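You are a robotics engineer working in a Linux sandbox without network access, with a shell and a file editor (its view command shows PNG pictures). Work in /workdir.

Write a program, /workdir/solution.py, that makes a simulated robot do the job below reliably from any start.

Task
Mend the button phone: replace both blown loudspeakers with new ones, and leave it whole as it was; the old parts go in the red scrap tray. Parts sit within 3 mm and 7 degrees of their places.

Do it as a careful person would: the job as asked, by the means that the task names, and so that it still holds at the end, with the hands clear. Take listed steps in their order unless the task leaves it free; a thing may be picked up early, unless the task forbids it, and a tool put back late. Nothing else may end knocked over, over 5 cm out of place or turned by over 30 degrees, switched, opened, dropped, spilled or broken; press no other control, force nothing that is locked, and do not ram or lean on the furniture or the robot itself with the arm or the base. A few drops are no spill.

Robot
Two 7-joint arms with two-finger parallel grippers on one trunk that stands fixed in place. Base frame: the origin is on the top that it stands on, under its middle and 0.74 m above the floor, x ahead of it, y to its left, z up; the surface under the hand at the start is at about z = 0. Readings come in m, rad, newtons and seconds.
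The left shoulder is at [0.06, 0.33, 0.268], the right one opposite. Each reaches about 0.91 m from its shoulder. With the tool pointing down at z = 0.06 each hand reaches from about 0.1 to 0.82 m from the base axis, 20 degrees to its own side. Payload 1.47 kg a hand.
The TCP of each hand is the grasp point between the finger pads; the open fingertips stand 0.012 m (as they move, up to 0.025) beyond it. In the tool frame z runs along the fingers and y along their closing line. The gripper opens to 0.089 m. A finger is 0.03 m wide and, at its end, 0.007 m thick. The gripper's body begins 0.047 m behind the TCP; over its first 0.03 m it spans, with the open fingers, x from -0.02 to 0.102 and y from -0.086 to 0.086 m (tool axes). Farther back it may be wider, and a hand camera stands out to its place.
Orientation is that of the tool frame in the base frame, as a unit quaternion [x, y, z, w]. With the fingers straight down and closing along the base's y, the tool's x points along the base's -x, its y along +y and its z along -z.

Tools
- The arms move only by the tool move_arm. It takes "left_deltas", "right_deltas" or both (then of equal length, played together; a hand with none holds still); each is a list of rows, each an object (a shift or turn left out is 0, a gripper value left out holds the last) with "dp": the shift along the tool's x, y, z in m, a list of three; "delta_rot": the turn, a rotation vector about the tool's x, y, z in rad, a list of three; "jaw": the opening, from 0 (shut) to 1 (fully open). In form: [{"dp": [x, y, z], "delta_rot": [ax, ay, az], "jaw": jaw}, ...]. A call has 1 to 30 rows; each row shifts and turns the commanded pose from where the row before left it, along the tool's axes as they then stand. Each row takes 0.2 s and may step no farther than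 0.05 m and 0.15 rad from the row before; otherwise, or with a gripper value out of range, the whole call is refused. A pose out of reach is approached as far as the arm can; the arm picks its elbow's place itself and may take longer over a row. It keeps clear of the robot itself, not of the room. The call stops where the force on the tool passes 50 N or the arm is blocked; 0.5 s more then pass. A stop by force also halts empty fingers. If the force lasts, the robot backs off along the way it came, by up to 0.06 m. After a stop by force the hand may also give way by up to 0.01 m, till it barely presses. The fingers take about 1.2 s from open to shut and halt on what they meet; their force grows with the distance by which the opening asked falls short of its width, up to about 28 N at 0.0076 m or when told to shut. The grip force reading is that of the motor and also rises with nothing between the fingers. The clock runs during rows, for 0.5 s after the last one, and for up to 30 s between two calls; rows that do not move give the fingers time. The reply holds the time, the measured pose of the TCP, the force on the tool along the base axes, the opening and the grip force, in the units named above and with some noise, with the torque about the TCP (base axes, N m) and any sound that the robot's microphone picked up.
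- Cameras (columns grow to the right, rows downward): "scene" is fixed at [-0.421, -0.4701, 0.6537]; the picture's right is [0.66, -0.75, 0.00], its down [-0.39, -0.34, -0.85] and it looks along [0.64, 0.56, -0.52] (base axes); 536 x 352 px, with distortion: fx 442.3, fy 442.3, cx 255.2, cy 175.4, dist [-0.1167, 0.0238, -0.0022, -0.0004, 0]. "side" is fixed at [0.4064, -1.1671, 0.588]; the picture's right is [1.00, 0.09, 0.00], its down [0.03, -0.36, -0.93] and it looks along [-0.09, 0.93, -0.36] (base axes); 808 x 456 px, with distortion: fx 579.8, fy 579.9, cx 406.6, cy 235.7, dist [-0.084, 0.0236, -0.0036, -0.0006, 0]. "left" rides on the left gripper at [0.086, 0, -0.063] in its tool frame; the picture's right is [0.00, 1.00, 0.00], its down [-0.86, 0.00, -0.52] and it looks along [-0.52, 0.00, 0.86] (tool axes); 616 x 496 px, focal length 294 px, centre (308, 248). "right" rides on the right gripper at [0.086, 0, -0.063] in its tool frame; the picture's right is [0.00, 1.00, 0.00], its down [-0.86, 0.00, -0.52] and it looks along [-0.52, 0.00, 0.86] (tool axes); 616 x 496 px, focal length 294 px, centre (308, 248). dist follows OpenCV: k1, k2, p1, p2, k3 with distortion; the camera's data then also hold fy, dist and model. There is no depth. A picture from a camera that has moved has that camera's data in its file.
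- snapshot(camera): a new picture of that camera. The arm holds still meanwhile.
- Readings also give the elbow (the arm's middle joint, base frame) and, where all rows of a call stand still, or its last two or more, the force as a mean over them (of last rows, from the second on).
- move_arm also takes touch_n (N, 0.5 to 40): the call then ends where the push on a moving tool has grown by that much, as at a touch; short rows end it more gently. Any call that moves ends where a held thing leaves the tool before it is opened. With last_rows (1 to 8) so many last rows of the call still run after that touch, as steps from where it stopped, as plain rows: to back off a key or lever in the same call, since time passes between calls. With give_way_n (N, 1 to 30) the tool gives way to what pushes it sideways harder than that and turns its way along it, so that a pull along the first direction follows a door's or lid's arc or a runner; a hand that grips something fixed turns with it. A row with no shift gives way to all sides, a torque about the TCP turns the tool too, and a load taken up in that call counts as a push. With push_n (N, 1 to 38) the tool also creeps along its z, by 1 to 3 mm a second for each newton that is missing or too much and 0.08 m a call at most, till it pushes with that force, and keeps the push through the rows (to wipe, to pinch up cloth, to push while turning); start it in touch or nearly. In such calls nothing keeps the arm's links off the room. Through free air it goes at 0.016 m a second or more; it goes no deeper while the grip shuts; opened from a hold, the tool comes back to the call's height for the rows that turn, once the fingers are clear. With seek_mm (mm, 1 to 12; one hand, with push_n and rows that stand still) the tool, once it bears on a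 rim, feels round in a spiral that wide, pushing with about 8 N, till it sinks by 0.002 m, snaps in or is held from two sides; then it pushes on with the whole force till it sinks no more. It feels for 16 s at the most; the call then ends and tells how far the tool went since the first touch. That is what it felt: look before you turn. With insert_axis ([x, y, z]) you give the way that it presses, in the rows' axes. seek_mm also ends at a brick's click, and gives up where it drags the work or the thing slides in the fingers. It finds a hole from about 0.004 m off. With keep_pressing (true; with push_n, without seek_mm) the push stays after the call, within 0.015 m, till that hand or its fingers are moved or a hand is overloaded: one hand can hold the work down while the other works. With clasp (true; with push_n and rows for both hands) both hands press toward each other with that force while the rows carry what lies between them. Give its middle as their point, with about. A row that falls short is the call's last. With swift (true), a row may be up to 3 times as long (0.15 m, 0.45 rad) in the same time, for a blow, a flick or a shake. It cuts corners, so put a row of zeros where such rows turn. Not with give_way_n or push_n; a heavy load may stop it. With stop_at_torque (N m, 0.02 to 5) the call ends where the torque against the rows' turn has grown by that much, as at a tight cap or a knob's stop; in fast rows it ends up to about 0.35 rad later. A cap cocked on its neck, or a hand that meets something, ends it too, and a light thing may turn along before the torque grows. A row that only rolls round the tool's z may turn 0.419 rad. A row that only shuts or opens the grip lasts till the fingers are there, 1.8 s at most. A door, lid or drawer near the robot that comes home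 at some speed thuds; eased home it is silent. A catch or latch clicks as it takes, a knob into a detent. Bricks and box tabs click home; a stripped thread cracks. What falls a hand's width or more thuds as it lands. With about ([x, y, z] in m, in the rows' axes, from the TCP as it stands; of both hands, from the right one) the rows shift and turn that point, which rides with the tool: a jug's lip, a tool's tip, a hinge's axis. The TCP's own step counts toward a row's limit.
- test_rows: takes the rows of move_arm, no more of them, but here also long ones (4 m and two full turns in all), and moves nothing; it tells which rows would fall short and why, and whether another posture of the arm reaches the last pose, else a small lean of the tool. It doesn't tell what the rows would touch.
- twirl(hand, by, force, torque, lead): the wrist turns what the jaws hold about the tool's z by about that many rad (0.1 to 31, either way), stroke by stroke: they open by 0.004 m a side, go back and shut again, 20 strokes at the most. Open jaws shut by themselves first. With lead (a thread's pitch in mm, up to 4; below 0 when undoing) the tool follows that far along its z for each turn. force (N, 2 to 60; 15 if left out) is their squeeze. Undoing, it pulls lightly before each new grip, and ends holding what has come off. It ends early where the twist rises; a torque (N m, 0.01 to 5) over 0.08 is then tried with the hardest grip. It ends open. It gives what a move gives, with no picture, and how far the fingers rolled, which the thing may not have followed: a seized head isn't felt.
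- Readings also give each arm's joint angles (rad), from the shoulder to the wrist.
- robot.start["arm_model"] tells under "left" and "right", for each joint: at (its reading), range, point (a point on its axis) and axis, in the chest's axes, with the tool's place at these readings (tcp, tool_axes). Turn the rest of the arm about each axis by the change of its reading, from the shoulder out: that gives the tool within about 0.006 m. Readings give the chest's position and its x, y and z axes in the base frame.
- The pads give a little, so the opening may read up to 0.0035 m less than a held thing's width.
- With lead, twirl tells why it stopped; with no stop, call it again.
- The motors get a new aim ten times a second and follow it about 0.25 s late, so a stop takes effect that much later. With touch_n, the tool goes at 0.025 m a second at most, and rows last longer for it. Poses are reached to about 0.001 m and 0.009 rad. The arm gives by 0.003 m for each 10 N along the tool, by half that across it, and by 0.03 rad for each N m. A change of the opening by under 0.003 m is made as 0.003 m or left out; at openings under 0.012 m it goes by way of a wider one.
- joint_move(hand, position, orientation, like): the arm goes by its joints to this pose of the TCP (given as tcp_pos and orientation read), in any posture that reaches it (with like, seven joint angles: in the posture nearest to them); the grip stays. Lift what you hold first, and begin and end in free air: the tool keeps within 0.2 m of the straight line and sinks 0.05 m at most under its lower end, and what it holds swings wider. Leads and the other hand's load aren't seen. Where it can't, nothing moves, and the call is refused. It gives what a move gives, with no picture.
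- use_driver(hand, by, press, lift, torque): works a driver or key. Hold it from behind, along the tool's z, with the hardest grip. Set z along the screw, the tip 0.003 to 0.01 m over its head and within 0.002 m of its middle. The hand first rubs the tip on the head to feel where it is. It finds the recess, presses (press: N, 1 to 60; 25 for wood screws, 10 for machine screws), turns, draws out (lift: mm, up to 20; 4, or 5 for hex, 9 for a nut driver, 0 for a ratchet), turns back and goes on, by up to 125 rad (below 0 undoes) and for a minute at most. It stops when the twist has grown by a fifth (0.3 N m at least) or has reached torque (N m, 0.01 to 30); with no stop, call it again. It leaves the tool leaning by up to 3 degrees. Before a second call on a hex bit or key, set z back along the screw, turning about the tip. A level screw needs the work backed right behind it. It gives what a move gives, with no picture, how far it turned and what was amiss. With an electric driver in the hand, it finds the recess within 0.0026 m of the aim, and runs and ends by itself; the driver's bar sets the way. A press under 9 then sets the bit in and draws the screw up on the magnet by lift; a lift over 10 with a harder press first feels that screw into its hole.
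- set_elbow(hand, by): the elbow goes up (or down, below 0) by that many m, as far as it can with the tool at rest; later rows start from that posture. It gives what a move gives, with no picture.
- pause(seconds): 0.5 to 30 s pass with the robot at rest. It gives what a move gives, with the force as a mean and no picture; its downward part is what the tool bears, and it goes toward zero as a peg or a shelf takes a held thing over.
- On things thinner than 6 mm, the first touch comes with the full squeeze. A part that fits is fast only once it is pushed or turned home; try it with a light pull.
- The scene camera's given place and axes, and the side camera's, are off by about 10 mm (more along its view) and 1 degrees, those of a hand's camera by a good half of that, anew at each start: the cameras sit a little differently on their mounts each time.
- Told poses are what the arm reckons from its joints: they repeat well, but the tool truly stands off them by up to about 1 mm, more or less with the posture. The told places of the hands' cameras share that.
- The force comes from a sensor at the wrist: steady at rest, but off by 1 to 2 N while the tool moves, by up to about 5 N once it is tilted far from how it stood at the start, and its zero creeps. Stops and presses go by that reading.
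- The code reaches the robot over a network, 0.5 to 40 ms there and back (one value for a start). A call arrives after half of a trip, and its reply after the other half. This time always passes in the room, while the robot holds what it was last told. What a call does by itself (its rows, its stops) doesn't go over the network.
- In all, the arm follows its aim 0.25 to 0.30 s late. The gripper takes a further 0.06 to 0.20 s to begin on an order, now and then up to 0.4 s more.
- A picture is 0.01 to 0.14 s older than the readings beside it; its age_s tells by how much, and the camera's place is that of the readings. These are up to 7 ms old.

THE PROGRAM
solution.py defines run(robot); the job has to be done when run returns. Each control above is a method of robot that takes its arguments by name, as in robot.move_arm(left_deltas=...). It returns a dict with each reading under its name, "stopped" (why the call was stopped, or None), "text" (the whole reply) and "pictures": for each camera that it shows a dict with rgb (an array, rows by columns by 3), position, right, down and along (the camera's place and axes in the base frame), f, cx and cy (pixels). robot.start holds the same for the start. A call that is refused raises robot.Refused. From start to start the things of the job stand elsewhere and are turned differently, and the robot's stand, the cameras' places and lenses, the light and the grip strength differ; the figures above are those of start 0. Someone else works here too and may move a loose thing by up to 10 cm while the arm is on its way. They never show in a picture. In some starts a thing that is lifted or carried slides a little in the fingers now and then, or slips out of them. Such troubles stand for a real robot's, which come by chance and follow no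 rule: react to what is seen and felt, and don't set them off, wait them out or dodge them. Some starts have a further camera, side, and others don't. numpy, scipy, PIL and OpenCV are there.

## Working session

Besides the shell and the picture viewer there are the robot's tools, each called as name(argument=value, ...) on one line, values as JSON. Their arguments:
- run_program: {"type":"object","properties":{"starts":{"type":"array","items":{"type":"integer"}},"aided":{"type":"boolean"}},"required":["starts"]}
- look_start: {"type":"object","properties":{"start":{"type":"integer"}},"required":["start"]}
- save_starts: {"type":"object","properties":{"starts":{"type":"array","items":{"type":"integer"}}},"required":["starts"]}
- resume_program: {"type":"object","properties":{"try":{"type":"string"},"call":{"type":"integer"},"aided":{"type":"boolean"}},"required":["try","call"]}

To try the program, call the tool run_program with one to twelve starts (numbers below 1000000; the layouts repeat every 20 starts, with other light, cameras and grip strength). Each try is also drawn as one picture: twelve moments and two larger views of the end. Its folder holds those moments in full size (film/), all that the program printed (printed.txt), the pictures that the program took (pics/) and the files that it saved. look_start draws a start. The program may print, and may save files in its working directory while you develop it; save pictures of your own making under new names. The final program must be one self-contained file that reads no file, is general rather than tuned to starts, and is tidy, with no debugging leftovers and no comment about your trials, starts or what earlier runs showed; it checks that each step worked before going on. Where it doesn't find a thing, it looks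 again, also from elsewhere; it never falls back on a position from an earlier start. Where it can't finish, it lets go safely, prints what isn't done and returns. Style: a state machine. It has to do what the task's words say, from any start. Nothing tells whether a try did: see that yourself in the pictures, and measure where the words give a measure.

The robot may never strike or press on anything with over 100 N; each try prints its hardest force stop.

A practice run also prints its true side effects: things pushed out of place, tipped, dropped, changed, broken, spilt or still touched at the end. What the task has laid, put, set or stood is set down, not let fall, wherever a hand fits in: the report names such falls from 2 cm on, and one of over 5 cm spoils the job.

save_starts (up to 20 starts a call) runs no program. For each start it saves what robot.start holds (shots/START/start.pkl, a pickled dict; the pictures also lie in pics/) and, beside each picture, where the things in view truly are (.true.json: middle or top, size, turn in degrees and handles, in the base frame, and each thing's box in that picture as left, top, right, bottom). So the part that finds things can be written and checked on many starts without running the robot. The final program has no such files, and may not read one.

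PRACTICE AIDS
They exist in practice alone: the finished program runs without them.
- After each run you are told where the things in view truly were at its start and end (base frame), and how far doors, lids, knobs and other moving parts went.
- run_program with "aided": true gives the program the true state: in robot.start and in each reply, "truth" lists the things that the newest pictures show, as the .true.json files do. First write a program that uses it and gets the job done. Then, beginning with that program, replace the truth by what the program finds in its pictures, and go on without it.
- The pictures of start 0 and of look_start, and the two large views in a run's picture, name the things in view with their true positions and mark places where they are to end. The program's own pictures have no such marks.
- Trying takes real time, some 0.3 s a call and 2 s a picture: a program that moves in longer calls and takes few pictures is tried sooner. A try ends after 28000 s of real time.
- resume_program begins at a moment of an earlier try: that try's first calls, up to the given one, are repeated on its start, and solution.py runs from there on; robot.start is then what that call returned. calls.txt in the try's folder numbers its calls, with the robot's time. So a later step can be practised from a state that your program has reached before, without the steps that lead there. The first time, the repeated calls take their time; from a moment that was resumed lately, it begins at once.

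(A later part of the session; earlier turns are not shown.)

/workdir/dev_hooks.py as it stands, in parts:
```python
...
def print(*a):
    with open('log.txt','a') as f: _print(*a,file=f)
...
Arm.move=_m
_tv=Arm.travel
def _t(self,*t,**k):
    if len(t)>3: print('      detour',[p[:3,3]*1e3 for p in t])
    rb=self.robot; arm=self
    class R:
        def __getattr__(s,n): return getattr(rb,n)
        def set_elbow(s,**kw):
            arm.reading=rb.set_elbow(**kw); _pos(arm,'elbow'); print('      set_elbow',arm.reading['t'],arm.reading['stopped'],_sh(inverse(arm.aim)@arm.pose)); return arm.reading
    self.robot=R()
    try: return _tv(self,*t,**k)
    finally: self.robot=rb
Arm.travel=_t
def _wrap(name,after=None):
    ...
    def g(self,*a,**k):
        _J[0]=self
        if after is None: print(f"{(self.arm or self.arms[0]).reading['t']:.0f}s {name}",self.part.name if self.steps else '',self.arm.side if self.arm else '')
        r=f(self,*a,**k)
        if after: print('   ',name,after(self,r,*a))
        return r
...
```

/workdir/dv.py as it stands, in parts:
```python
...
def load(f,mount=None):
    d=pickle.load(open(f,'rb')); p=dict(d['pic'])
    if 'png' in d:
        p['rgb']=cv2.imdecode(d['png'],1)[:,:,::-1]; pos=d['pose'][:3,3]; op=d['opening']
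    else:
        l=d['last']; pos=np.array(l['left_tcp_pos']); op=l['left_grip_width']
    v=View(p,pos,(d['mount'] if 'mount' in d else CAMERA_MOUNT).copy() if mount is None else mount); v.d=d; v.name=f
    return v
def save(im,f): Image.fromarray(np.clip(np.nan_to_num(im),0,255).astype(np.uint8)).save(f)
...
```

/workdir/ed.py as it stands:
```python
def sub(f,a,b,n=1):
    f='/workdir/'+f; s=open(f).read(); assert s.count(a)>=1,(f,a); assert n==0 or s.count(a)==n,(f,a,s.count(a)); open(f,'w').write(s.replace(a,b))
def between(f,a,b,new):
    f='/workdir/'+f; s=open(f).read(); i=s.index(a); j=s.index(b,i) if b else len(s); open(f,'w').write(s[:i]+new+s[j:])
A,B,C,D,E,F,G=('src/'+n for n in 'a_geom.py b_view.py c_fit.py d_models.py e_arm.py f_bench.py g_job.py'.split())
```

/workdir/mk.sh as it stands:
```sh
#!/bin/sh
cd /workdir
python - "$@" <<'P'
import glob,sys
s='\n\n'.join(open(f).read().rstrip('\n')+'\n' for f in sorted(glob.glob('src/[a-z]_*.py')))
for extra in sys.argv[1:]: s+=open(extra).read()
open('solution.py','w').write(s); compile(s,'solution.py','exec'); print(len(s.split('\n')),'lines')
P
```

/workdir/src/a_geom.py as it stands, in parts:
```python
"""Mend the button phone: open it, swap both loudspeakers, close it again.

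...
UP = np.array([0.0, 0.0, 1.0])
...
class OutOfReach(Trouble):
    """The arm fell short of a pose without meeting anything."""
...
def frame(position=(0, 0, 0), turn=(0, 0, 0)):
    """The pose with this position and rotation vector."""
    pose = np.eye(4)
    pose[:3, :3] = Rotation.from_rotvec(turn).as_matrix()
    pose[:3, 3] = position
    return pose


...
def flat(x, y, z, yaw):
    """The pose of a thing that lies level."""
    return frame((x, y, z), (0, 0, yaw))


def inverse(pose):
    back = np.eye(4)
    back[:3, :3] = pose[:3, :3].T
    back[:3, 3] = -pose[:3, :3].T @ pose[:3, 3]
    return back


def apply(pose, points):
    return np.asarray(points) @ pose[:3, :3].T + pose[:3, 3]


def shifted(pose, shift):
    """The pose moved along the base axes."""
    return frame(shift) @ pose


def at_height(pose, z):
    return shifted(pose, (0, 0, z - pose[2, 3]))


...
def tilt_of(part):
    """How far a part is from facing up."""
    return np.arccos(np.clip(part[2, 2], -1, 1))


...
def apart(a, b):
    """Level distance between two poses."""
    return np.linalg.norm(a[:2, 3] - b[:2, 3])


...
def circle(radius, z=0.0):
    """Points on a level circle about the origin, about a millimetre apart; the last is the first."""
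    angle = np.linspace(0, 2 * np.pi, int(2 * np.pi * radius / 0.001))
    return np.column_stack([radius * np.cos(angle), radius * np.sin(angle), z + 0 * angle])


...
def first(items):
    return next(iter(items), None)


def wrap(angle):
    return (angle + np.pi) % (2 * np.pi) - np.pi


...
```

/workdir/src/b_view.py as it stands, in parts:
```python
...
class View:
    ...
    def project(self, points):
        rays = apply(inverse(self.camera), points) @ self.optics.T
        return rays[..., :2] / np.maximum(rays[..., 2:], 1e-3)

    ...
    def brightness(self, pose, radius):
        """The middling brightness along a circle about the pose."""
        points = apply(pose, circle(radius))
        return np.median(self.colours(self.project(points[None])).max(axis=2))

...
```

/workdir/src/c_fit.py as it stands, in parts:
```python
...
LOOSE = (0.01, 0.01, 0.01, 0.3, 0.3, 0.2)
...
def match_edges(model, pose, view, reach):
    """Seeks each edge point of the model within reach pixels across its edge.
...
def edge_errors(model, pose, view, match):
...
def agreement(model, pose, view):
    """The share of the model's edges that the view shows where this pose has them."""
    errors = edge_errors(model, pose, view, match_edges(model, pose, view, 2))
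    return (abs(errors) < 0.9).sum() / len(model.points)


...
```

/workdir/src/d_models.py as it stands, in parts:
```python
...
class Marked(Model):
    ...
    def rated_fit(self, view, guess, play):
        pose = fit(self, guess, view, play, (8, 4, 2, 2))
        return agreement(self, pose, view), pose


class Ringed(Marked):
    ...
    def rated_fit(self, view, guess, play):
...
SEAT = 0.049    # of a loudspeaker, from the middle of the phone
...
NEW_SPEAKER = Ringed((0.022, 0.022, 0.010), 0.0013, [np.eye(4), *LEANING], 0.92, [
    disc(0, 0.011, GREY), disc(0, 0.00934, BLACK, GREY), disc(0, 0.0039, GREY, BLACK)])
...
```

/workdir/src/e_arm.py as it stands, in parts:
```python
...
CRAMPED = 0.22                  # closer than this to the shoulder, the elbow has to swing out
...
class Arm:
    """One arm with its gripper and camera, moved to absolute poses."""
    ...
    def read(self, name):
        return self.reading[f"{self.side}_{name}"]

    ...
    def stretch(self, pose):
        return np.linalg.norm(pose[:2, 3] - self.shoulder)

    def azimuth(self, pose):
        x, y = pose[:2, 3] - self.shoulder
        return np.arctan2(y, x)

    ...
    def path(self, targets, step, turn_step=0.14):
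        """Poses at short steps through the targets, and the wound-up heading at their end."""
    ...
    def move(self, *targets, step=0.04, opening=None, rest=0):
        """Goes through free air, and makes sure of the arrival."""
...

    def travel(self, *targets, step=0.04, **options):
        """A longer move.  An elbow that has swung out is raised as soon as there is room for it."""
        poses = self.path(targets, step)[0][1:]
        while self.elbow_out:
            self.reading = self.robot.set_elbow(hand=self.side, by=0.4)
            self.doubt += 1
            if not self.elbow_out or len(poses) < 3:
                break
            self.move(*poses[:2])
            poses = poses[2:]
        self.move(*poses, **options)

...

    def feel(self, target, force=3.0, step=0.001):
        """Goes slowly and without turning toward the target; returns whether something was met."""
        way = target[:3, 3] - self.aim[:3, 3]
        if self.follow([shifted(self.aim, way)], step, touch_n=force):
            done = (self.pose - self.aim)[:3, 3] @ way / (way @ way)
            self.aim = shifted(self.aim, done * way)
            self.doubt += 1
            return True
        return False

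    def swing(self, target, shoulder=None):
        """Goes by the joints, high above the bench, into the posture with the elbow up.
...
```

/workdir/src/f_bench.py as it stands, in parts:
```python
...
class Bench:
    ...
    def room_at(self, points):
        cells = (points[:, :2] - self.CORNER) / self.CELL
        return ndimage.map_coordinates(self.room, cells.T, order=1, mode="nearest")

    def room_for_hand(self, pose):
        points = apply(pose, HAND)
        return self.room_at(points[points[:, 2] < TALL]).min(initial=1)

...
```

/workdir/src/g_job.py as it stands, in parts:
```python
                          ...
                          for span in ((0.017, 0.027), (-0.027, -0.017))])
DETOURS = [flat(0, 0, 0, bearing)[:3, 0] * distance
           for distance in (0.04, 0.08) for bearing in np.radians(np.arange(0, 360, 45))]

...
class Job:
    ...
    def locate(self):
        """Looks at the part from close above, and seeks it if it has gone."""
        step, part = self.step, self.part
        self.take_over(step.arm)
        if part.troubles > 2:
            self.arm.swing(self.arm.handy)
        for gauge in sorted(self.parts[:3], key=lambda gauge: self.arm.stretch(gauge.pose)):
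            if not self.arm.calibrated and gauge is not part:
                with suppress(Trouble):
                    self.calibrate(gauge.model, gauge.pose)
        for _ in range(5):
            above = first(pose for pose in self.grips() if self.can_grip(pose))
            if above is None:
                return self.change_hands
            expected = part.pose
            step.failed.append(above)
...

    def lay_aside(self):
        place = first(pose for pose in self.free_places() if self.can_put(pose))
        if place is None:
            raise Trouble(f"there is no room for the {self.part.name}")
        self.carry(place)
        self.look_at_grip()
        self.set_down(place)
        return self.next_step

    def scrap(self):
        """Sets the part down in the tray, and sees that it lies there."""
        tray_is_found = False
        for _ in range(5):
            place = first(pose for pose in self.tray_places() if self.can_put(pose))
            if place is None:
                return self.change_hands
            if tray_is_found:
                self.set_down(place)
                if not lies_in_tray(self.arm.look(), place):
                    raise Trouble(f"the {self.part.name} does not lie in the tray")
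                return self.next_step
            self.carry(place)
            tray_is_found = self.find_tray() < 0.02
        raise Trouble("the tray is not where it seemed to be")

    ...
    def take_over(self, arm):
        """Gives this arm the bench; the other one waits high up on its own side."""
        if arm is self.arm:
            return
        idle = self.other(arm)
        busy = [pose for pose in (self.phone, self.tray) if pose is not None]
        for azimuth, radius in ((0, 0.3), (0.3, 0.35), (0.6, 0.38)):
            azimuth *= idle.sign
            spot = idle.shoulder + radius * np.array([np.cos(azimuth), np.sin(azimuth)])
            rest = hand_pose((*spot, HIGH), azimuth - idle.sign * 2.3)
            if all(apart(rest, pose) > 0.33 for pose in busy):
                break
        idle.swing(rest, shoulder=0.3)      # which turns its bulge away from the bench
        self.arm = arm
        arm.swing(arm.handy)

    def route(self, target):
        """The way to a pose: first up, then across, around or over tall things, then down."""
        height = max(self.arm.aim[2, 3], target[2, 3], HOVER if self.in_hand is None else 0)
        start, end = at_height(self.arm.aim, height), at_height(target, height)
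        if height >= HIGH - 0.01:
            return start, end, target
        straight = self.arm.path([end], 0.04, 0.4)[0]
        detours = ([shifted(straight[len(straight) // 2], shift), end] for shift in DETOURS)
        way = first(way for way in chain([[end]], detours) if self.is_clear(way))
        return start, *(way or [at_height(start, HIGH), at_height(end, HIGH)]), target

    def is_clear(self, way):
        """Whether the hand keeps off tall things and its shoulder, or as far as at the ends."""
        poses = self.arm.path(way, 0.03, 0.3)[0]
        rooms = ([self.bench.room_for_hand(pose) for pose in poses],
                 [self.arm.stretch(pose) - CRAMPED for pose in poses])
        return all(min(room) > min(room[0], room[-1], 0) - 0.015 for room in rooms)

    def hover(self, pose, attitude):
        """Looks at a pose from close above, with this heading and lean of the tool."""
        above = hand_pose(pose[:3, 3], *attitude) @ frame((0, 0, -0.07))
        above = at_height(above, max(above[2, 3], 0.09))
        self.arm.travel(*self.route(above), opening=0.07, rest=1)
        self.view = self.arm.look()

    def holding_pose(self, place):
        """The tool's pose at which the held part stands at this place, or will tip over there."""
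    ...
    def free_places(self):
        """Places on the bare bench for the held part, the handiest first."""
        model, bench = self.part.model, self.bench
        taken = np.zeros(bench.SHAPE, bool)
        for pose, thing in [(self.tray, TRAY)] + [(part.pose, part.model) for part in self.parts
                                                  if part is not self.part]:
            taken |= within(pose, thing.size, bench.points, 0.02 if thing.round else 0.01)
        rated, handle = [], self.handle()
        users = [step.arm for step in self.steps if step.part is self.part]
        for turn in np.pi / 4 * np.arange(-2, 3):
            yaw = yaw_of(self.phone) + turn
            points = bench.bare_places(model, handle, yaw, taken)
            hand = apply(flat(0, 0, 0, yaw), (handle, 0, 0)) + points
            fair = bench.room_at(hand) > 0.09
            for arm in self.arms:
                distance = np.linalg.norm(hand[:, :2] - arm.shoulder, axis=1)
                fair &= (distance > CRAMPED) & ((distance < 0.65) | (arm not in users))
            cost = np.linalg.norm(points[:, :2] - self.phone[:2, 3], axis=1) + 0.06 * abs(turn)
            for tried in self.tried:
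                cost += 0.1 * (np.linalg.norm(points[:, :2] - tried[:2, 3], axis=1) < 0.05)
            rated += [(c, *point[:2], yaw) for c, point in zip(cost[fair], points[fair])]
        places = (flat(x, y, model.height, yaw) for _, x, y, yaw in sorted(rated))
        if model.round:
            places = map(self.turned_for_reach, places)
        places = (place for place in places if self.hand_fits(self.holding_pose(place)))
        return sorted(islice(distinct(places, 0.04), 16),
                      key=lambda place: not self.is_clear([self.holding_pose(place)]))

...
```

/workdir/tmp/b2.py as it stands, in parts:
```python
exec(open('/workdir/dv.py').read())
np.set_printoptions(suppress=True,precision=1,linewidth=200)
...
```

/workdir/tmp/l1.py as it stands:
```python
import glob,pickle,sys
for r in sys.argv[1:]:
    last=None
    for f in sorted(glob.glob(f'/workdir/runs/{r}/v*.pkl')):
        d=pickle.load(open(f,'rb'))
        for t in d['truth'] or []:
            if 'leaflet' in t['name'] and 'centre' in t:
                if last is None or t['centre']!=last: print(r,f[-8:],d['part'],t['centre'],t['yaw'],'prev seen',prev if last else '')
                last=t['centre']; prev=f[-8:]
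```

View /workdir/tmp/a.png

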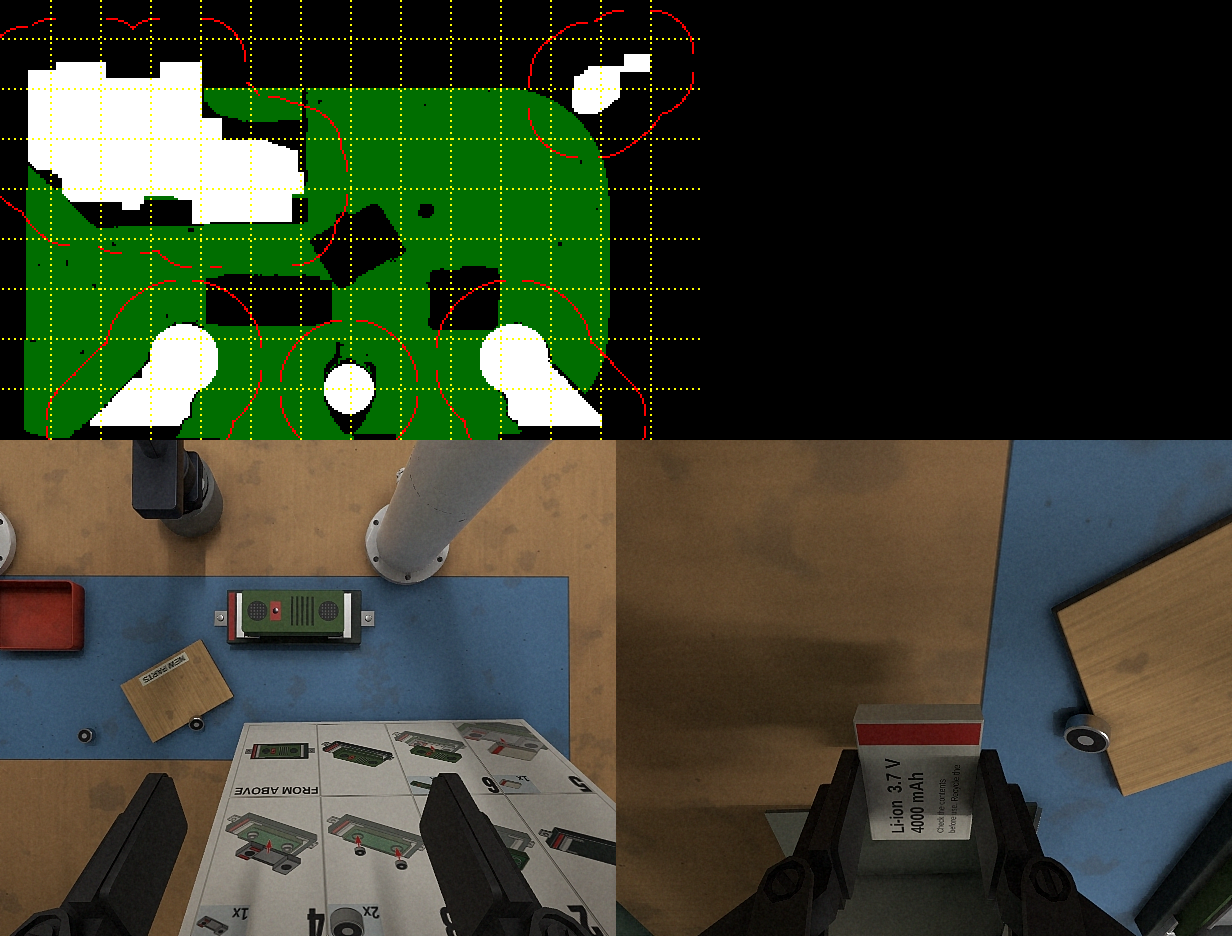

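```bash
cd /workdir; python - <<'EOF'
from ed import *
between(E,'''    def travel(self''','''    def feel(self''','''    def raise_elbow(self):
        """Raises an elbow that has swung out, as far as there is room; returns whether it is up."""
        if self.elbow_out:
            self.reading = self.robot.set_elbow(hand=self.side, by=0.4)
            self.doubt += 1
        return not self.elbow_out

    def unbend(self):
        """Edges away from the shoulder till the elbow is up; only then can the reach be judged."""
        while not self.raise_elbow() and self.stretch(self.aim) < CRAMPED:
            self.move(shifted(self.aim, 0.03 * toward(self.azimuth(self.aim))))

    def travel(self, *targets, step=0.04, **options):
        """A longer move, during which the elbow is raised as soon as there is room for it."""
        poses = self.path(targets, step)[0][1:]
        while not self.raise_elbow() and len(poses) > 2:
            self.move(*poses[:2])
            poses = poses[2:]
        self.move(*poses, **options)

    def rise(self, height):
        """Goes up to this height; where the arm gets stuck, it edges toward its handiest spot."""
        for _ in range(8):
            if self.aim[2, 3] > height - 0.005:
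                return
            try:
                self.travel(at_height(self.aim, height))
            except OutOfReach:
                if self.aim[2, 3] < 0.07:
                    raise
                way = (self.handy - self.aim)[:3, 3] * (1, 1, 0) / apart(self.handy, self.aim)
                back_down = UP if self.aim[2, 3] > 0.15 else 0
                self.move(shifted(self.aim, 0.03 * (way - back_down)))
        raise OutOfReach(f"the {self.side} hand cannot rise")

''')
sub(A,'def wrap(angle):','''def toward(bearing):
    return np.array([np.cos(bearing), np.sin(bearing), 0])


def wrap(angle):''')
sub(G,'''DETOURS = [flat(0, 0, 0, bearing)[:3, 0] * distance
''','''DETOURS = [distance * toward(bearing)
''')
sub(G,'''spot = idle.shoulder + radius * np.array([np.cos(azimuth), np.sin(azimuth)])''','''spot = idle.shoulder + radius * toward(azimuth)[:2]''')
sub(G,'''        detours = ([shifted(straight[len(straight) // 2], shift), end] for shift in DETOURS)
        way = first(way for way in chain([[end]], detours) if self.is_clear(way))
''','''        ways = [[end]] + [[shifted(straight[len(straight) // 2], shift), end] for shift in DETOURS]
        way = first(way for give in (0.005, 0.015, 0.03) for way in ways if self.is_clear(way, give))
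''')
between(G,'''    def is_clear(self''','''    def hover(self''','''    def is_clear(self, way, give):
        """Whether the hand keeps off tall things and its shoulder, or as far as at the ends."""
        poses = self.arm.path(way, 0.03, 0.3)[0]
        rooms = ([self.bench.room_for_hand(pose) - 0.015 for pose in poses],
                 [self.arm.stretch(pose) - CRAMPED for pose in poses])
        return all(min(room) > min(room[0], room[-1], 0) - give for room in rooms)

''')
sub(G,'''key=lambda place: not self.is_clear([self.holding_pose(place)]))''','''key=lambda place: not self.is_clear([self.holding_pose(place)], 0.015))''')
sub(G,'''            fair = bench.room_at(hand) > 0.09
''','''            room = bench.room_at(hand)
            fair = (room > 0.09) & (hand[:, 0] > 0.05)
''')
sub(G,'''            for tried in self.tried:
                cost += 0.1 *''','''            cost += 1.5 * np.maximum(0.12 - room, 0)
            for tried in self.tried:
                cost += 0.1 *''')
sub(G,'''    def lay_aside(self):
''','''    def lay_aside(self):
        self.arm.unbend()
''')
sub(G,'''        tray_is_found = False
''','''        self.arm.unbend()
        tray_is_found = False
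''')
sub(G,'''            self.arm.swing(self.arm.handy)
        for gauge''','''            self.arm.swing(self.arm.handy)
        self.arm.unbend()
        for gauge''')
sub('dev_hooks.py','''_tv=Arm.travel
def _t(self,*t,**k):
    if len(t)>3: print('      detour',[p[:3,3]*1e3 for p in t])
''','''_tv=Arm.travel
def _t(self,*t,**k):
    if len(t)>3: print('      detour',[p[:3,3]*1e3 for p in t])
    return _tv(self,*t,**k)
Arm.travel=_t
_re=Arm.raise_elbow
def _t(self):
''')
sub('dev_hooks.py','''    try: return _tv(self,*t,**k)
    finally: self.robot=rb
Arm.travel=_t''','''    try: return _re(self)
    finally: self.robot=rb
Arm.raise_elbow=_t''')
EOF
./mk.sh dev_hooks.py; for s in 56 96; do sed -n '/scrap blown/,$p' runs/035_start$s/log.txt | grep -v touch_n | sed -n '/locate new/,$p' | sed -e 's/array(//g; s/loudspeaker//; s/  */ /g; s/\[ /[/g' | cut -c1-150 | awk '/no reach/{n++; if(n<3)print; next}{if(n>2)print "   ... " n; n=0; print}' | grep -v "look v\|set_elbow" | head -50; break; done
```

```text
1816 lines
256s locate new left
 recognise ([352.1, -153.2, 10. , 0.4, -0.2, -0. ]), '', '')
259s grip new left
270s insert new left
 look_at_grip [1. -0.1 -19.5 0.1 0.1 -0. ]
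 off home [0.4 2.8 3.9 -0.1 0.1 -0.3]
 feel_depth [0.1 -0. -20.3 0.1 0.1 -0. ]
 off home [-0.4 0.4 2. -0. -0. 0.1]
 off home [0.3 -0.2 0.2 -0. -0. 0.1]
286s inspect new left
 lies_at_home (np.True_, [0.4, -0.3, 0. , 0.2, 0.2, -0. ]))
done: fit the new 
287s locate new left
 recognise ([335.7, 15.1, 15.2, 11.3, 31.3, 55.9]), '', '')
291s grip new left
306s insert new left
trouble: the new sits badly between the fingers
306s recover new left
307s lay_aside new left
 look_at_grip [-3. -0. -18.8 -0. -33.4 0. ]
 set_down [88. -112. 10. 0. 0. -90.]
done: lay aside the new 
321s locate new left
 recognise ([87.7, -117.8, 10. , 0.6, 3.2, -86.5]), '', '')
323s grip new left
331s insert new left
 detour [[80.4, -120.3, 78.7]), [213. , 58.2, 78.7]), [175. , 201. , 78.7]), [175. , 201. , 78.3])]
 look_at_grip [-7.3 -0.1 -19.3 0. 0.6 0. ]
 off home [-0.3 3.5 3.8 0.1 -0. -0.1]
 feel_depth [-8.1 -0. -20.1 0. 0.6 0. ]
 off home [0.4 0. 2.4 0.2 -0.2 0.4]
 off home [0.2 0.4 2.1 0.1 -0.2 -0.1]
 off home [-1. -0. 0.4 0. 0.2 -0.1]
352s inspect new left
 lies_at_home (np.True_, [-1. , -0.1, 0. , 0. , 0.3, -0. ]))
done: fit the new 
357s locate inner cover left
 recognise ([50.9, 111.8, 13.4, -0.3, 0.1, 0.2]), '', '')
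366s grip inner cover left
374s insert inner cover left
 look_at_grip [-48.9 0.1 -14.9 -0.1 0.1 -0.3]
 off home [0. 0. 1.7 0. -0. 0.1]
384s press inner cover left
 lies_at_home (np.True_, [0. , 0.4, 1.4, 0. , 0.1, -0.1]))
394s inspect inner cover left
 lies_at_home (np.True_, [0.2, -0.3, 0.2, -0.2, 0. , 0. ]))
done: fit the inner cover
395s locate battery left
 recognise ([415.7, -4. , 11.2, -0.5, 0. , -90.4]), '', '')
399s grip battery left
```

run_program(starts=[76,116,136,156,123,78], aided=true)

```text
start 76: the program ran to its end; ended at 511 s after 407 calls; force stops 0; side effects: none; picture: runs/036_start76/film.png
truly, at the start (base frame, m): new loudspeaker middle [0.333, 0.015, 0.01], turned -157.0 degrees; new loudspeaker middle [0.353, -0.153, 0.005], turned 105.0 degrees; button phone body middle [0.175, 0.16, 0.024], turned -90.0 degrees; green back cover middle [0.175, 0.16, 0.038], turned -90.0 degrees; red scrap tray top [0.175, -0.225, 0.004], turned -90.0 degrees; button phone leaflet middle [0.426, 0.297, 0.133], turned -89.0 degrees; spares board middle [0.286, -0.017, 0.004], turned -60.0 degrees
truly, at the end (base frame, m): new loudspeaker middle [0.175, 0.208, 0.033], turned 168.0 degrees; new loudspeaker middle [0.175, 0.112, 0.033], turned 33.0 degrees; button phone body middle [0.175, 0.16, 0.024], turned -90.0 degrees; green back cover middle [0.175, 0.16, 0.038], turned -90.0 degrees; red scrap tray top [0.175, -0.225, 0.004], turned -90.0 degrees; spares board middle [0.286, -0.017, 0.004], turned -60.0 degrees; button phone leaflet middle [0.426, 0.297, 0.133], turned -89.0 degrees; mug middle [0.59, -0.46, 0.048], turned 50.0 degrees
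real 1388s; done 12; ['trouble: the new loudspeaker is not home', 'trouble: the new loudspeaker sits badly between the fingers', 'trouble: the new loudspeaker is not home', 'trouble: the new loudspeaker is not home', 'trouble: stopped in row 10 (left hand): the held thing left the tool; the commanded pose i']

start 116: the program ran to its end; ended at 441 s after 324 calls; force stops 0; side effects: none; picture: runs/036_start116/film.png
truly, at the start (base frame, m): new loudspeaker middle [0.333, 0.015, 0.01], turned -157.0 degrees; new loudspeaker middle [0.353, -0.153, 0.005], turned 105.0 degrees; button phone body middle [0.175, 0.16, 0.024], turned -90.0 degrees; green back cover middle [0.175, 0.16, 0.038], turned -90.0 degrees; red scrap tray top [0.175, -0.225, 0.004], turned -90.0 degrees; button phone leaflet middle [0.426, 0.297, 0.133], turned -89.0 degrees; spares board middle [0.286, -0.017, 0.004], turned -60.0 degrees; red scrap tray middle [0.175, -0.225, 0.013], turned -90.0 degrees
truly, at the end (base frame, m): new loudspeaker middle [0.175, 0.111, 0.033], turned 105.0 degrees; new loudspeaker middle [0.175, 0.208, 0.033], turned 110.0 degrees; button phone body middle [0.175, 0.16, 0.024], turned -90.0 degrees; green back cover middle [0.175, 0.16, 0.038], turned -91.0 degrees; red scrap tray top [0.175, -0.225, 0.004], turned -90.0 degrees; spares board middle [0.286, -0.017, 0.004], turned -60.0 degrees; button phone leaflet middle [0.421, 0.299, 0.133], turned -90.0 degrees; mug middle [0.59, -0.46, 0.048], turned 50.0 degrees
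real 1143s; done 11; ['trouble: stopped in row 4 (left hand): the held thing left the tool; the commanded pose is', 'trouble: stopped in row 11 (left hand): the held thing left the tool; the commanded pose i', 'trouble: the new loudspeaker sits badly between the fingers']

start 136: the program ran to its end; ended at 392 s after 294 calls; force stops 0; side effects: none; picture: runs/036_start136/film.png
truly, at the start (base frame, m): new loudspeaker middle [0.333, 0.015, 0.01], turned -157.0 degrees; new loudspeaker middle [0.353, -0.153, 0.005], turned 105.0 degrees; button phone body middle [0.175, 0.16, 0.024], turned -90.0 degrees; green back cover middle [0.175, 0.16, 0.038], turned -90.0 degrees; red scrap tray top [0.175, -0.225, 0.004], turned -90.0 degrees; spares board middle [0.286, -0.017, 0.004], turned -60.0 degrees; red scrap tray middle [0.175, -0.225, 0.013], turned -90.0 degrees; button phone leaflet middle [0.426, 0.297, 0.133], turned -89.0 degrees
truly, at the end (base frame, m): new loudspeaker middle [0.175, 0.208, 0.033], turned -13.0 degrees; button phone body middle [0.175, 0.16, 0.024], turned -90.0 degrees; green back cover middle [0.175, 0.16, 0.038], turned -90.0 degrees; blown loudspeaker middle [0.166, -0.23, 0.009], turned -99.0 degrees; blown loudspeaker middle [0.17, -0.196, 0.009], turned -90.0 degrees; red scrap tray top [0.175, -0.225, 0.004], turned -90.0 degrees; spares board middle [0.286, -0.017, 0.004], turned -60.0 degrees; button phone leaflet middle [0.426, 0.297, 0.133], turned -89.0 degrees; mug middle [0.59, -0.46, 0.048], turned 50.0 degrees
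real 1012s; done 12; ['trouble: the new loudspeaker sits badly between the fingers', 'trouble: the left hand did not arrive']

start 156: the program ran to its end; ended at 360 s after 277 calls; force stops 0; side effects: none; picture: runs/036_start156/film.png
truly, at the start (base frame, m): new loudspeaker middle [0.333, 0.015, 0.01], turned -157.0 degrees; new loudspeaker middle [0.353, -0.153, 0.005], turned 105.0 degrees; button phone body middle [0.175, 0.16, 0.024], turned -90.0 degrees; green back cover middle [0.175, 0.16, 0.038], turned -90.0 degrees; red scrap tray top [0.175, -0.225, 0.004], turned -90.0 degrees; button phone leaflet middle [0.426, 0.297, 0.133], turned -89.0 degrees; spares board middle [0.286, -0.017, 0.004], turned -60.0 degrees
truly, at the end (base frame, m): new loudspeaker middle [0.175, 0.112, 0.033], turned 9.0 degrees; new loudspeaker middle [0.176, 0.209, 0.033], turned 103.0 degrees; button phone body middle [0.175, 0.16, 0.024], turned -90.0 degrees; green back cover middle [0.175, 0.16, 0.038], turned -90.0 degrees; red scrap tray top [0.175, -0.225, 0.004], turned -90.0 degrees; spares board middle [0.286, -0.017, 0.004], turned -60.0 degrees; button phone leaflet middle [0.426, 0.297, 0.133], turned -89.0 degrees; mug middle [0.59, -0.46, 0.048], turned 50.0 degrees
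real 932s; done 11; ['trouble: the new loudspeaker sits badly between the fingers']

start 123: the program ran to its end; ended at 369 s after 280 calls; force stops 0; side effects: none; picture: runs/036_start123/film.png
truly, at the start (base frame, m): new loudspeaker middle [0.119, -0.209, 0.005], turned 42.0 degrees; new loudspeaker middle [0.332, -0.394, 0.005], turned -124.0 degrees; button phone body middle [0.223, -0.117, 0.024], turned -45.0 degrees; green back cover middle [0.223, -0.117, 0.038], turned -45.0 degrees; red scrap tray top [0.495, -0.389, 0.004], turned -45.0 degrees; button phone leaflet middle [0.413, -0.024, 0.133], turned -42.0 degrees; red scrap tray middle [0.495, -0.389, 0.013], turned -45.0 degrees; spares board middle [0.378, -0.272, 0.004], turned -45.0 degrees
truly, at the end (base frame, m): new loudspeaker middle [0.257, -0.151, 0.033], turned -114.0 degrees; new loudspeaker middle [0.188, -0.082, 0.033], turned 103.0 degrees; button phone body middle [0.223, -0.117, 0.024], turned -45.0 degrees; green back cover middle [0.223, -0.117, 0.038], turned -45.0 degrees; blown loudspeaker middle [0.495, -0.4, 0.009], turned 135.0 degrees; blown loudspeaker middle [0.468, -0.372, 0.009], turned -45.0 degrees; red scrap tray top [0.495, -0.389, 0.004], turned -45.0 degrees; button phone leaflet middle [0.413, -0.024, 0.133], turned -42.0 degrees; spares board middle [0.378, -0.272, 0.004], turned -45.0 degrees
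real 960s; done 11; ['trouble: the right hand did not arrive', 'trouble: the new loudspeaker sits badly between the fingers']

start 78: the program ran to its end; ended at 295 s after 236 calls; force stops 0; side effects: none; picture: runs/036_start78/film.png
truly, at the start (base frame, m): new loudspeaker middle [0.212, -0.064, 0.013], turned -59.0 degrees; new loudspeaker middle [0.047, 0.096, 0.005], turned 79.0 degrees; button phone body middle [0.225, 0.16, 0.024], turned -90.0 degrees; green back cover middle [0.225, 0.16, 0.038], turned -90.0 degrees; red scrap tray top [0.225, -0.225, 0.004], turned -90.0 degrees; button phone leaflet middle [0.547, 0.143, 0.133], turned -104.0 degrees; spares board middle [0.247, -0.045, 0.004], turned -78.0 degrees; red scrap tray middle [0.225, -0.225, 0.013], turned -90.0 degrees
truly, at the end (base frame, m): new loudspeaker middle [0.226, 0.111, 0.033], turned -54.0 degrees; new loudspeaker middle [0.225, 0.209, 0.033], turned -47.0 degrees; button phone body middle [0.225, 0.16, 0.024], turned -90.0 degrees; green back cover middle [0.225, 0.16, 0.038], turned -90.0 degrees; blown loudspeaker middle [0.221, -0.23, 0.009], turned -90.0 degrees; blown loudspeaker middle [0.221, -0.193, 0.009], turned -90.0 degrees; red scrap tray top [0.225, -0.225, 0.004], turned -90.0 degrees; spares board middle [0.247, -0.045, 0.004], turned -78.0 degrees; button phone leaflet middle [0.547, 0.143, 0.133], turned -104.0 degrees; mug middle [0.64, -0.46, 0.048], turned 50.0 degrees
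real 765s; done 10; []
```

```bash
cd /workdir; cat > sl2.sh <<'EOF'
#!/bin/sh
# sl2.sh RUN FROM_PATTERN [lines]: short log without looks and with repeated "no reach" folded
sed -n "/$2/,\$p" runs/$1/log.txt | grep -v "touch_n\|set_elbow" | sed -e 's/array(//g; s/loudspeaker//; s/  */ /g; s/\[ /[/g; s/np.True_/T/; s/np.False_/F/' | cut -c1-${4:-150} | awk '/no reach/{n++; if(n<2)print; next}{if(n>1)print "   ... " n; n=0; print}' | head -${3:-80}
EOF
chmod +x sl2.sh; python tmp/l1.py 036_start116; ./sl2.sh 036_start76 "locate new" 110
```

```text
036_start116 v001.pkl None [0.426, 0.297, 0.133] -89.0 prev seen 
036_start116 v026.pkl battery [0.426, 0.298, 0.133] -89.0 prev seen v025.pkl
036_start116 v027.pkl inner cover [0.421, 0.299, 0.133] -90.0 prev seen v026.pkl
177s locate new left
 look v023 [([0.333, 0.015, 0.01], -157.0, 33), ([0.353, -0.153, 0.005], 105.0, 0)]
 recognise ([352.2, -153. , 10. , -0.4, 0.5, 119.1]), '', '')
180s grip new left
190s insert new left
 look v024 [([0.333, 0.015, 0.01], -157.0, 33), ([0.175, 0.11, 0.052], 56.0, 0)]
 look_at_grip [0.1 -0. -19.7 -0. -0.7 0. ]
 off home [-0. 3.7 3.5 0.2 -0.3 -0.1]
 feel_depth [-0.3 0. -20.1 -0. -0.7 0. ]
 off home [-0.4 -0.2 0.7 -0.2 0.2 -0.1]
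203s inspect new left
 look v025 [([0.333, 0.015, 0.01], -157.0, 33), ([0.175, 0.111, 0.033], 56.0, 0)]
 lies_at_home (False, [0., 0., 0., 0., 0., -0.]))
trouble: the new is not home
205s recover new left
205s locate new left
 look v026 [([0.333, 0.015, 0.01], -157.0, 33), ([0.175, 0.111, 0.033], 56.0, 0)]
 recognise ([174.3, 111. , 38. , 0.3, -0.2, 113.1]), 'home', [-0.1, -0.5, -0.7, 0.3, -0.2, -156.8]))
206s grip new left
216s insert new left
 look v027 [([0.333, 0.015, 0.01], -157.0, 33), ([0.175, 0.111, 0.053], 33.0, 0)]
 look_at_grip [-0. -0. -19.4 -0. -0. 0. ]
 off home [0.1 3.1 2.2 0. -0.2 -0.1]
 feel_depth [1. -0. -18.5 -0. -0. 0. ]
 off home [-0.3 0.2 0.5 0.2 -0. -0.1]
229s inspect new left
 look v028 [([0.333, 0.015, 0.01], -157.0, 33), ([0.175, 0.112, 0.033], 33.0, 0)]
 lies_at_home (T, [-0.8, -0.1, 0. , 0.3, -0.2, -0. ]))
done: fit the new 
230s locate new left
 look v029 [([0.333, 0.015, 0.01], -157.0, 33), ([0.175, 0.112, 0.033], 33.0, 0)]
 recognise ([336.3, 15.8, 16.2, 35.3, 2.8, 119.7]), '', '')
234s grip new left
245s insert new left
trouble: the new sits badly between the fingers
245s recover new left
246s lay_aside new left
 look v030 [([0.281, -0.148, 0.056], -101.0, 33), ([0.175, 0.112, 0.033], 33.0, 0)]
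 look_at_grip [-2.3 -0. -17.3 -0. -35.5 0. ]
 set_down [280. -148. 10. 0. 0. -90.1]
done: lay aside the new 
259s locate new left
 look v031 [([0.281, -0.154, 0.005], -100.0, 0), ([0.175, 0.112, 0.033], 33.0, 0)]
 recognise ([279.8, -153.7, 10. , 1.1, 0. , 0. ]), '', '')
261s grip new left
270s insert new left
 look v032 [([0.175, 0.208, 0.052], -102.0, 0), ([0.175, 0.112, 0.033], 33.0, 0)]
 look_at_grip [1.4 -0. -18. -0.1 0.3 -0. ]
 off home [-0.5 3.2 3.8 -0.2 0. -0.4]
 feel_depth [0.6 -0. -18.7 -0.1 0.3 -0. ]
 off home [0.5 0.6 2.9 0.1 -0.2 0.3]
 off home [0.4 0. 2. 0. 0.1 -0.4]
 off home [-0.5 0.4 -0. 0.1 0. -0.1]
291s inspect new left
 look v033 [([0.175, 0.208, 0.033], -102.0, 0), ([0.175, 0.112, 0.033], 33.0, 0)]
 lies_at_home (False, [0., 0., 0., 0., 0., -0.]))
trouble: the new is not home
295s recover new left
295s locate new left
 look v034 [([0.175, 0.208, 0.033], -102.0, 0), ([0.175, 0.112, 0.033], 33.0, 0)]
 recognise None
300s seek new left
 look v035 [([0.175, 0.208, 0.033], -102.0, 0), ([0.175, 0.112, 0.033], 33.0, 0)]
 recognise ([175.6, 209.2, 38. , -0.7, -0.6, -90.1]), 'home', [-0.3, 0.6, -0.7, -0.7, -0.6, 0. ]))
 look v036 [([0.175, 0.208, 0.033], -102.0, 0), ([0.175, 0.112, 0.033], 33.0, 0)]
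 recognise ([175.6, 209.1, 38. , 0.1, -0.2, -90.1]), 'home', [-0.2, 0.6, -0.7, 0.1, -0.2, 0. ]))
308s grip new left
314s insert new left
 look v037 [([0.174, 0.208, 0.053], -102.0, 0), ([0.175, 0.112, 0.033], 33.0, 0)]
 look_at_grip [1.8 -0. -18.7 -0.1 0.4 0. ]
 off home [-0.5 2.4 3.9 -0.3 0.1 0.1]
 feel_depth [0.8 -0. -19.5 -0.1 0.4 0. ]
 off home [0.5 0.6 0.3 -0.2 0. 0.1]
328s inspect new left
 look v038 [([0.175, 0.208, 0.033], -102.0, 0), ([0.175, 0.112, 0.033], 33.0, 0)]
 lies_at_home (False, [0., 0., 0., 0., 0., -0.]))
trouble: the new is not home
333s recover new left
333s locate new left
 look v039 [([0.175, 0.208, 0.033], -102.0, 0), ([0.175, 0.112, 0.033], 33.0, 0)]
 recognise ([175.1, 209.2, 38. , -0.9, 0.1, 0. ]), 'home', [-0.3, 0.1, -0.7, -0.9, 0.1, 90.1]))
343s grip new left
355s insert new left
 look v040 [([0.174, 0.208, 0.051], 168.0, 0), ([0.175, 0.112, 0.033], 33.0, 0)]
 look_at_grip [1.2 -0. -19.6 -0.1 0.4 -0. ]
 off home [-0.5 2.5 4. -0.2 -0. 0.1]
 feel_depth [0.2 -0. -20.5 -0.1 0.4 -0. ]
 off home [0.2 0.4 0.2 -0.3 -0.1 0.1]
378s inspect new left
 look v041 [([0.175, 0.208, 0.033], 168.0, 0), ([0.175, 0.112, 0.033], 33.0, 0)]
 lies_at_home (T, [0.3, 0.7, 0. , 0.2, -1. , -0. ]))
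done: fit the new 
382s locate inner cover left
 detour [[216.6, 165.2, 109.1]), [87.1, 105. , 109.1]), [48. , 112. , 109.1]), [48., 112., 90.])]
 look v042 [([0.048, 0.112, 0.007], 0.0, 0)]
 recognise ([47.8, 112.1, 14.5, -0.1, 0.1, -0.1]), '', '')
391s grip inner cover left
399s insert inner cover left
 look v043 [([0.175, 0.159, 0.054], -90.0, 0)]
 look_at_grip [-48.9 0.2 -15. 0.1 0.2 -0.3]
 off home [0.3 -0.1 1.6 0.1 0.4 -0. ]
410s press inner cover left
 look v044 [([0.175, 0.16, 0.036], -90.0, 0)]
 lies_at_home (T, [-0.2, 0.1, 1.5, -0. , 0.2, 0. ]))
419s inspect inner cover left
 look v045 [([0.175, 0.16, 0.035], -90.0, 0)]
 lies_at_home (T, [0.3, -0.2, 0.4, 0.2, 0.2, 0.1]))
done: fit the inner cover
420s locate battery left
 detour [[174.5, 159.9, 112.7]), [270.9, 33.3, 112.7]), [420. , -68. , 112.7]), [420., -68., 90.])]
```

```bash
cd /workdir; for r in 036_start136 036_start123; do echo == $r; grep -v touch_n runs/$r/log.txt | grep -B9 -A6 "did not arrive" | sed -e 's/array(//g; s/loudspeaker//; s/  */ /g; s/\[ /[/g' | cut -c1-260; done
```

```text
== 036_start136
230s locate new left
 look v029 [([0.404, -0.038, 0.005], -100.0, 0), ([0.175, 0.111, 0.033], 78.0, 0)]
 recognise ([404.2, -38.8, 10. , -0.4, -0. , -0. ]), '', '')
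233s grip new left
244s insert new left
 detour [[412.1, -38.6, 78.7]), [213.5, 81.1, 78.7]), [174.9, 200.8, 78.7]), [174.9, 200.8, 78.6])]
 look v030 [([0.175, 0.209, 0.053], 168.0, 0), ([0.175, 0.111, 0.033], 78.0, 0)]
 look_at_grip [8.7 -0.1 -20. 0.1 -0.3 0. ]
 253.7 ['left hand out of reach, approached as far as the arm can: row 1 (row 1: joint 4, 7 at its end (1 is at the shoulder); short by 0.004 m and 0.0 rad)'] [175.2 199.9 75.8] [-0.5, 0.1, 0.0] 0.0216
trouble: the left hand did not arrive
254s recover new left
255s lay_aside new left
 set_elbow 255.6 None [0.1 0.1 0.4 0. -0. 0.1]
 set_elbow 257.8 None [0.3 -0.3 -0.2 -0. -0. -0.1]
 detour [[195.3, 177.4, 78.1]), [218.5, 32. , 78.1]), [288.1, -135.3, 78.1]), [288.1, -135.3, 78.1])]
 look v031 [([0.289, -0.143, 0.052], -12.0, 0), ([0.175, 0.111, 0.033], 78.0, 0)]
== 036_start123
173s locate new right
 no reach right [106.8 -211.5 33.7] 43 0.0
 no reach right [106.8 -211.5 33.7] 88 0.0
 look v022 [([0.119, -0.209, 0.005], 42.0, 0), ([0.332, -0.394, 0.005], -124.0, 0)]
 recognise ([120. , -209. , 10. , 0.2, -0.1, 0. ]), '', '')
177s grip new right
 no reach right [120.1 -208.9 29.7] 20 0.0
 no reach right [120.1 -208.9 29.7] -160 0.0
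 182.9 ['right hand out of reach, approached as far as the arm can: row 13 (row 13: joint 2, 4 at its end (1 is at the shoulder); short by 0.002 m and 0.122 rad)'] [124.9 -203.8 98.5] [-0.5, 0.2, -0.4] 0.0336
trouble: the right hand did not arrive
183s recover new right
 set_elbow 183.8 None [-0.1 0.1 0. 0. -0. 0.2]
185s locate new right
 set_elbow 185.5 None [-0.2 0.2 0.2 0. -0. 0.1]
 set_elbow 187.7 None [-0. -0.3 -0.2 0.1 0.1 -0.2]
 set_elbow 189.5 None [-0.2 -0.4 0. -0. 0.1 -0.2]
```

```bash
cd /workdir; cat > tmp/n1.py <<'EOF'
exec(open('/workdir/dv.py').read())
np.set_printoptions(suppress=True,precision=2,linewidth=200)
ims=[]
for n in (25,26,28,33,34,38,41):
    v=load(f'/workdir/runs/036_start76/v{n:03d}.pkl'); g=v.d['ppose']
    ph=v.d['phone']; g=min((ph@frame((s,0,-0.0077)) for s in (SEAT,-SEAT)),key=lambda p:apart(p,v.d['pose']))
    s,p=NEW_SPEAKER.rated_fit(v,g,LOOSE)
    px=v.project(g[:3,3]).astype(int)
    m=match_edges(NEW_SPEAKER,p,v,2); e=edge_errors(NEW_SPEAKER,p,v,m)
    print(n,round(s,2),round(agreement(NEW_SPEAKER,p,v),2),'valid',m[2].mean().round(2),(inverse(g)@p)[:3,3]*1e3,tilt_of(p).round(2),[v.brightness(p,k*0.022) for k in (0.3,0.07)])
    im=cv2.resize(v.rgb[px[1]-35:px[1]+35,px[0]-35:px[0]+35],None,fx=4,fy=4,interpolation=0)
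    for q,ok in zip(v.project(apply(p,NEW_SPEAKER.points)),m[2]):
        if not ok: cv2.circle(im,tuple(((q-px+35.5)*4).astype(int).tolist()),1,(255,0,255),-1)
    ims.append(im)
ims.append(ims[0]*0)
save(np.vstack([np.hstack(ims[:4]),np.hstack(ims[4:])]),'/workdir/tmp/a.png')
EOF
python tmp/n1.py; ./sl2.sh 036_start116 "locate battery" 60 200 | grep -v "off home" | head -60
```

```text
25 0.9 0.9 valid 0.92 [ 1.66 -0.56  1.79] 0.01 [np.float32(16.984375), np.float32(73.0)]
26 0.85 0.85 valid 0.85 [ 1.54 -0.52  1.65] 0.01 [np.float32(13.577148), np.float32(69.578125)]
28 0.94 0.94 valid 0.95 [ 0.13 -0.15  1.26] 0.01 [np.float32(17.0), np.float32(76.490234)]
33 0.89 0.89 valid 0.92 [1.78 0.82 2.09] 0.02 [np.float32(17.625), np.float32(73.40625)]
34 0.91 0.91 valid 0.94 [1.65 0.77 2.08] 0.01 [np.float32(15.1328125), np.float32(70.02734)]
38 0.9 0.9 valid 0.95 [1.64 0.04 1.71] 0.01 [np.float32(15.841797), np.float32(75.5625)]
41 0.92 0.92 valid 0.95 [1.39 0.64 1.57] 0.02 [np.float32(16.328125), np.float32(78.33594)]
64s locate battery left
 look v013 [([0.175, 0.16, 0.036], -90.0, 0)]
 recognise ([174.9, 159.4, 42.1, -0.1, -0.3, -90. ]), 'home', [0.6, -0.1, -0.3, -0.1, -0.3, 0.1]))
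67s grip battery left
 73.2 row 4 (left hand): the held thing left the tool; the commanded pose is now the measured one [175.4 159.5 75.9] [0.2, 0.1, -0.1] 0.0216
trouble: stopped in row 4 (left hand): the held thing left the tool; the commanded pose is now the measured one
73s recover battery left
74s locate battery left
 look v014 [([0.175, 0.16, 0.036], -90.0, 0)]
 recognise ([174.8, 159.4, 42.1, -0.3, -0.3, -90. ]), 'home', [0.6, -0.2, -0.3, -0.3, -0.3, 0.2]))
75s grip battery left
83s lay_aside battery left
 85.7 row 11 (left hand): the held thing left the tool; the commanded pose is now the measured one [259.6 -106.5 77. ] [0.0, -0.2, 0.1] 0.0173
trouble: stopped in row 11 (left hand): the held thing left the tool; the commanded pose is now the measured one
86s recover battery left
86s locate battery left
 look v015 [([0.204, -0.075, 0.014], -86.0, 156)]
 recognise None
89s seek battery left
 look v016 [([0.204, -0.075, 0.014], -86.0, 156)]
 recognise ([210.3, -92.9, 42.9, -34. , 9.1, -88.1]), '', '')
 look v017 [([0.204, -0.075, 0.014], -86.0, 156)]
 recognise None
99s seek battery left
 look v018 [([0.204, -0.075, 0.014], -86.0, 156)]
 recognise None
 look v019 [([0.204, -0.075, 0.014], -86.0, 156)]
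 recognise ([193.5, 103.9, 90.4, 0.8, 2.2, 90. ]), '', '')
 look v020 
 recognise None
120s seek battery left
 look v021 
 recognise None
 look v022 [([0.204, -0.075, 0.014], -86.0, 156)]
 recognise None
 look v023 [([0.204, -0.075, 0.014], -86.0, 156)]
 recognise None
 look v024 [([0.204, -0.075, 0.014], -86.0, 156)]
 recognise ([206.7, -76.6, 29.4, 19.4, 3.5, 94.2]), '', '')
 look v025 [([0.204, -0.075, 0.014], -86.0, 156)]
 recognise ([206. , -75.8, 19. , 24. , -0.3, 93.4]), '', '')
155s grip battery left
163s lay_aside battery left
 look v026 [([0.42, -0.021, 0.053], 90.0, 179)]
 look_at_grip [-0. -0. -17.9 0. 0. 180. ]
 set_down [420. -20. 11. 0. 0. -90.1]
done: lay aside the battery
180s locate inner cover left
 detour [[420.1, -20.2, 112.6]), [241. , 13.3, 108.8]), [175. , 160. , 112.6]), [175. , 160. , 112.6])]
 look v027 [([0.175, 0.16, 0.035], -90.0, 0)]
 recognise ([175.1, 160.1, 42.4, 0.1, -0.1, -90.1]), 'home', [-0.1, 0.1, -0.1, 0.1, -0.1, 0. ]))
186s grip inner cover left
 192.7 ['heard: pop'] [174.6 111.2 72.6] [0.1, -0.4, -0.1] 0.0512
194s lay_aside inner cover left
 look v028 [([0.048, 0.112, 0.055], 0.0, 0)]
 look_at_grip [-49.1 -0. -14.2 0.1 0.1 0.2]
 set_down [48. 112. 13.5 0. 0. -0.1]
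done: lay aside the inner cover
206s locate blown left
 look v029 [([0.175, 0.209, 0.033], -90.0, 0), ([0.175, 0.111, 0.033], -90.0, 0)]
```

View /workdir/tmp/a.png

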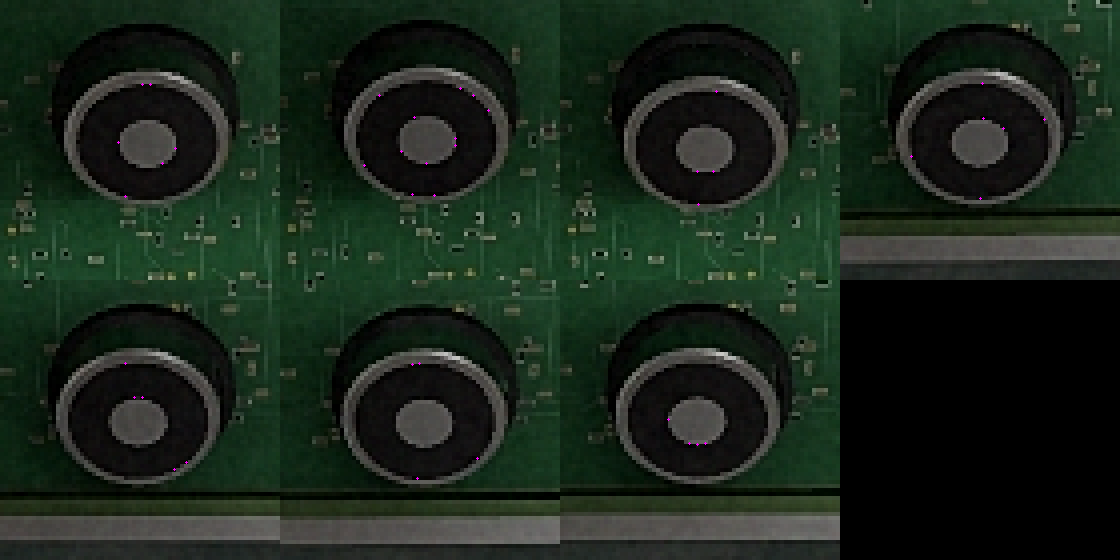

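```bash
cd /workdir; grep -A1 "battery left" runs/036_start116/log.txt | grep "look v" | tail -5 | cut -c1-120;  python - <<'EOF'
import pickle,cv2,numpy as np
ims=[]
for n in (14,15,25,26):
    d=pickle.load(open(f'/workdir/runs/036_start116/v{n:03d}.pkl','rb')); im=cv2.imdecode(d['png'],1); ims.append(im)
cv2.imwrite('/workdir/tmp/a.png',np.vstack([np.hstack(ims[:2]),np.hstack(ims[2:])]))
EOF
```

```text
      look v016 [([0.204, -0.075, 0.014], -86.0, 156)]
      look v018 [([0.204, -0.075, 0.014], -86.0, 156)]
      look v021 
      look v026 [([0.42, -0.021, 0.053], 90.0, 179)]
      look v049 [([0.176, 0.16, 0.036], 90.0, 180)]
```

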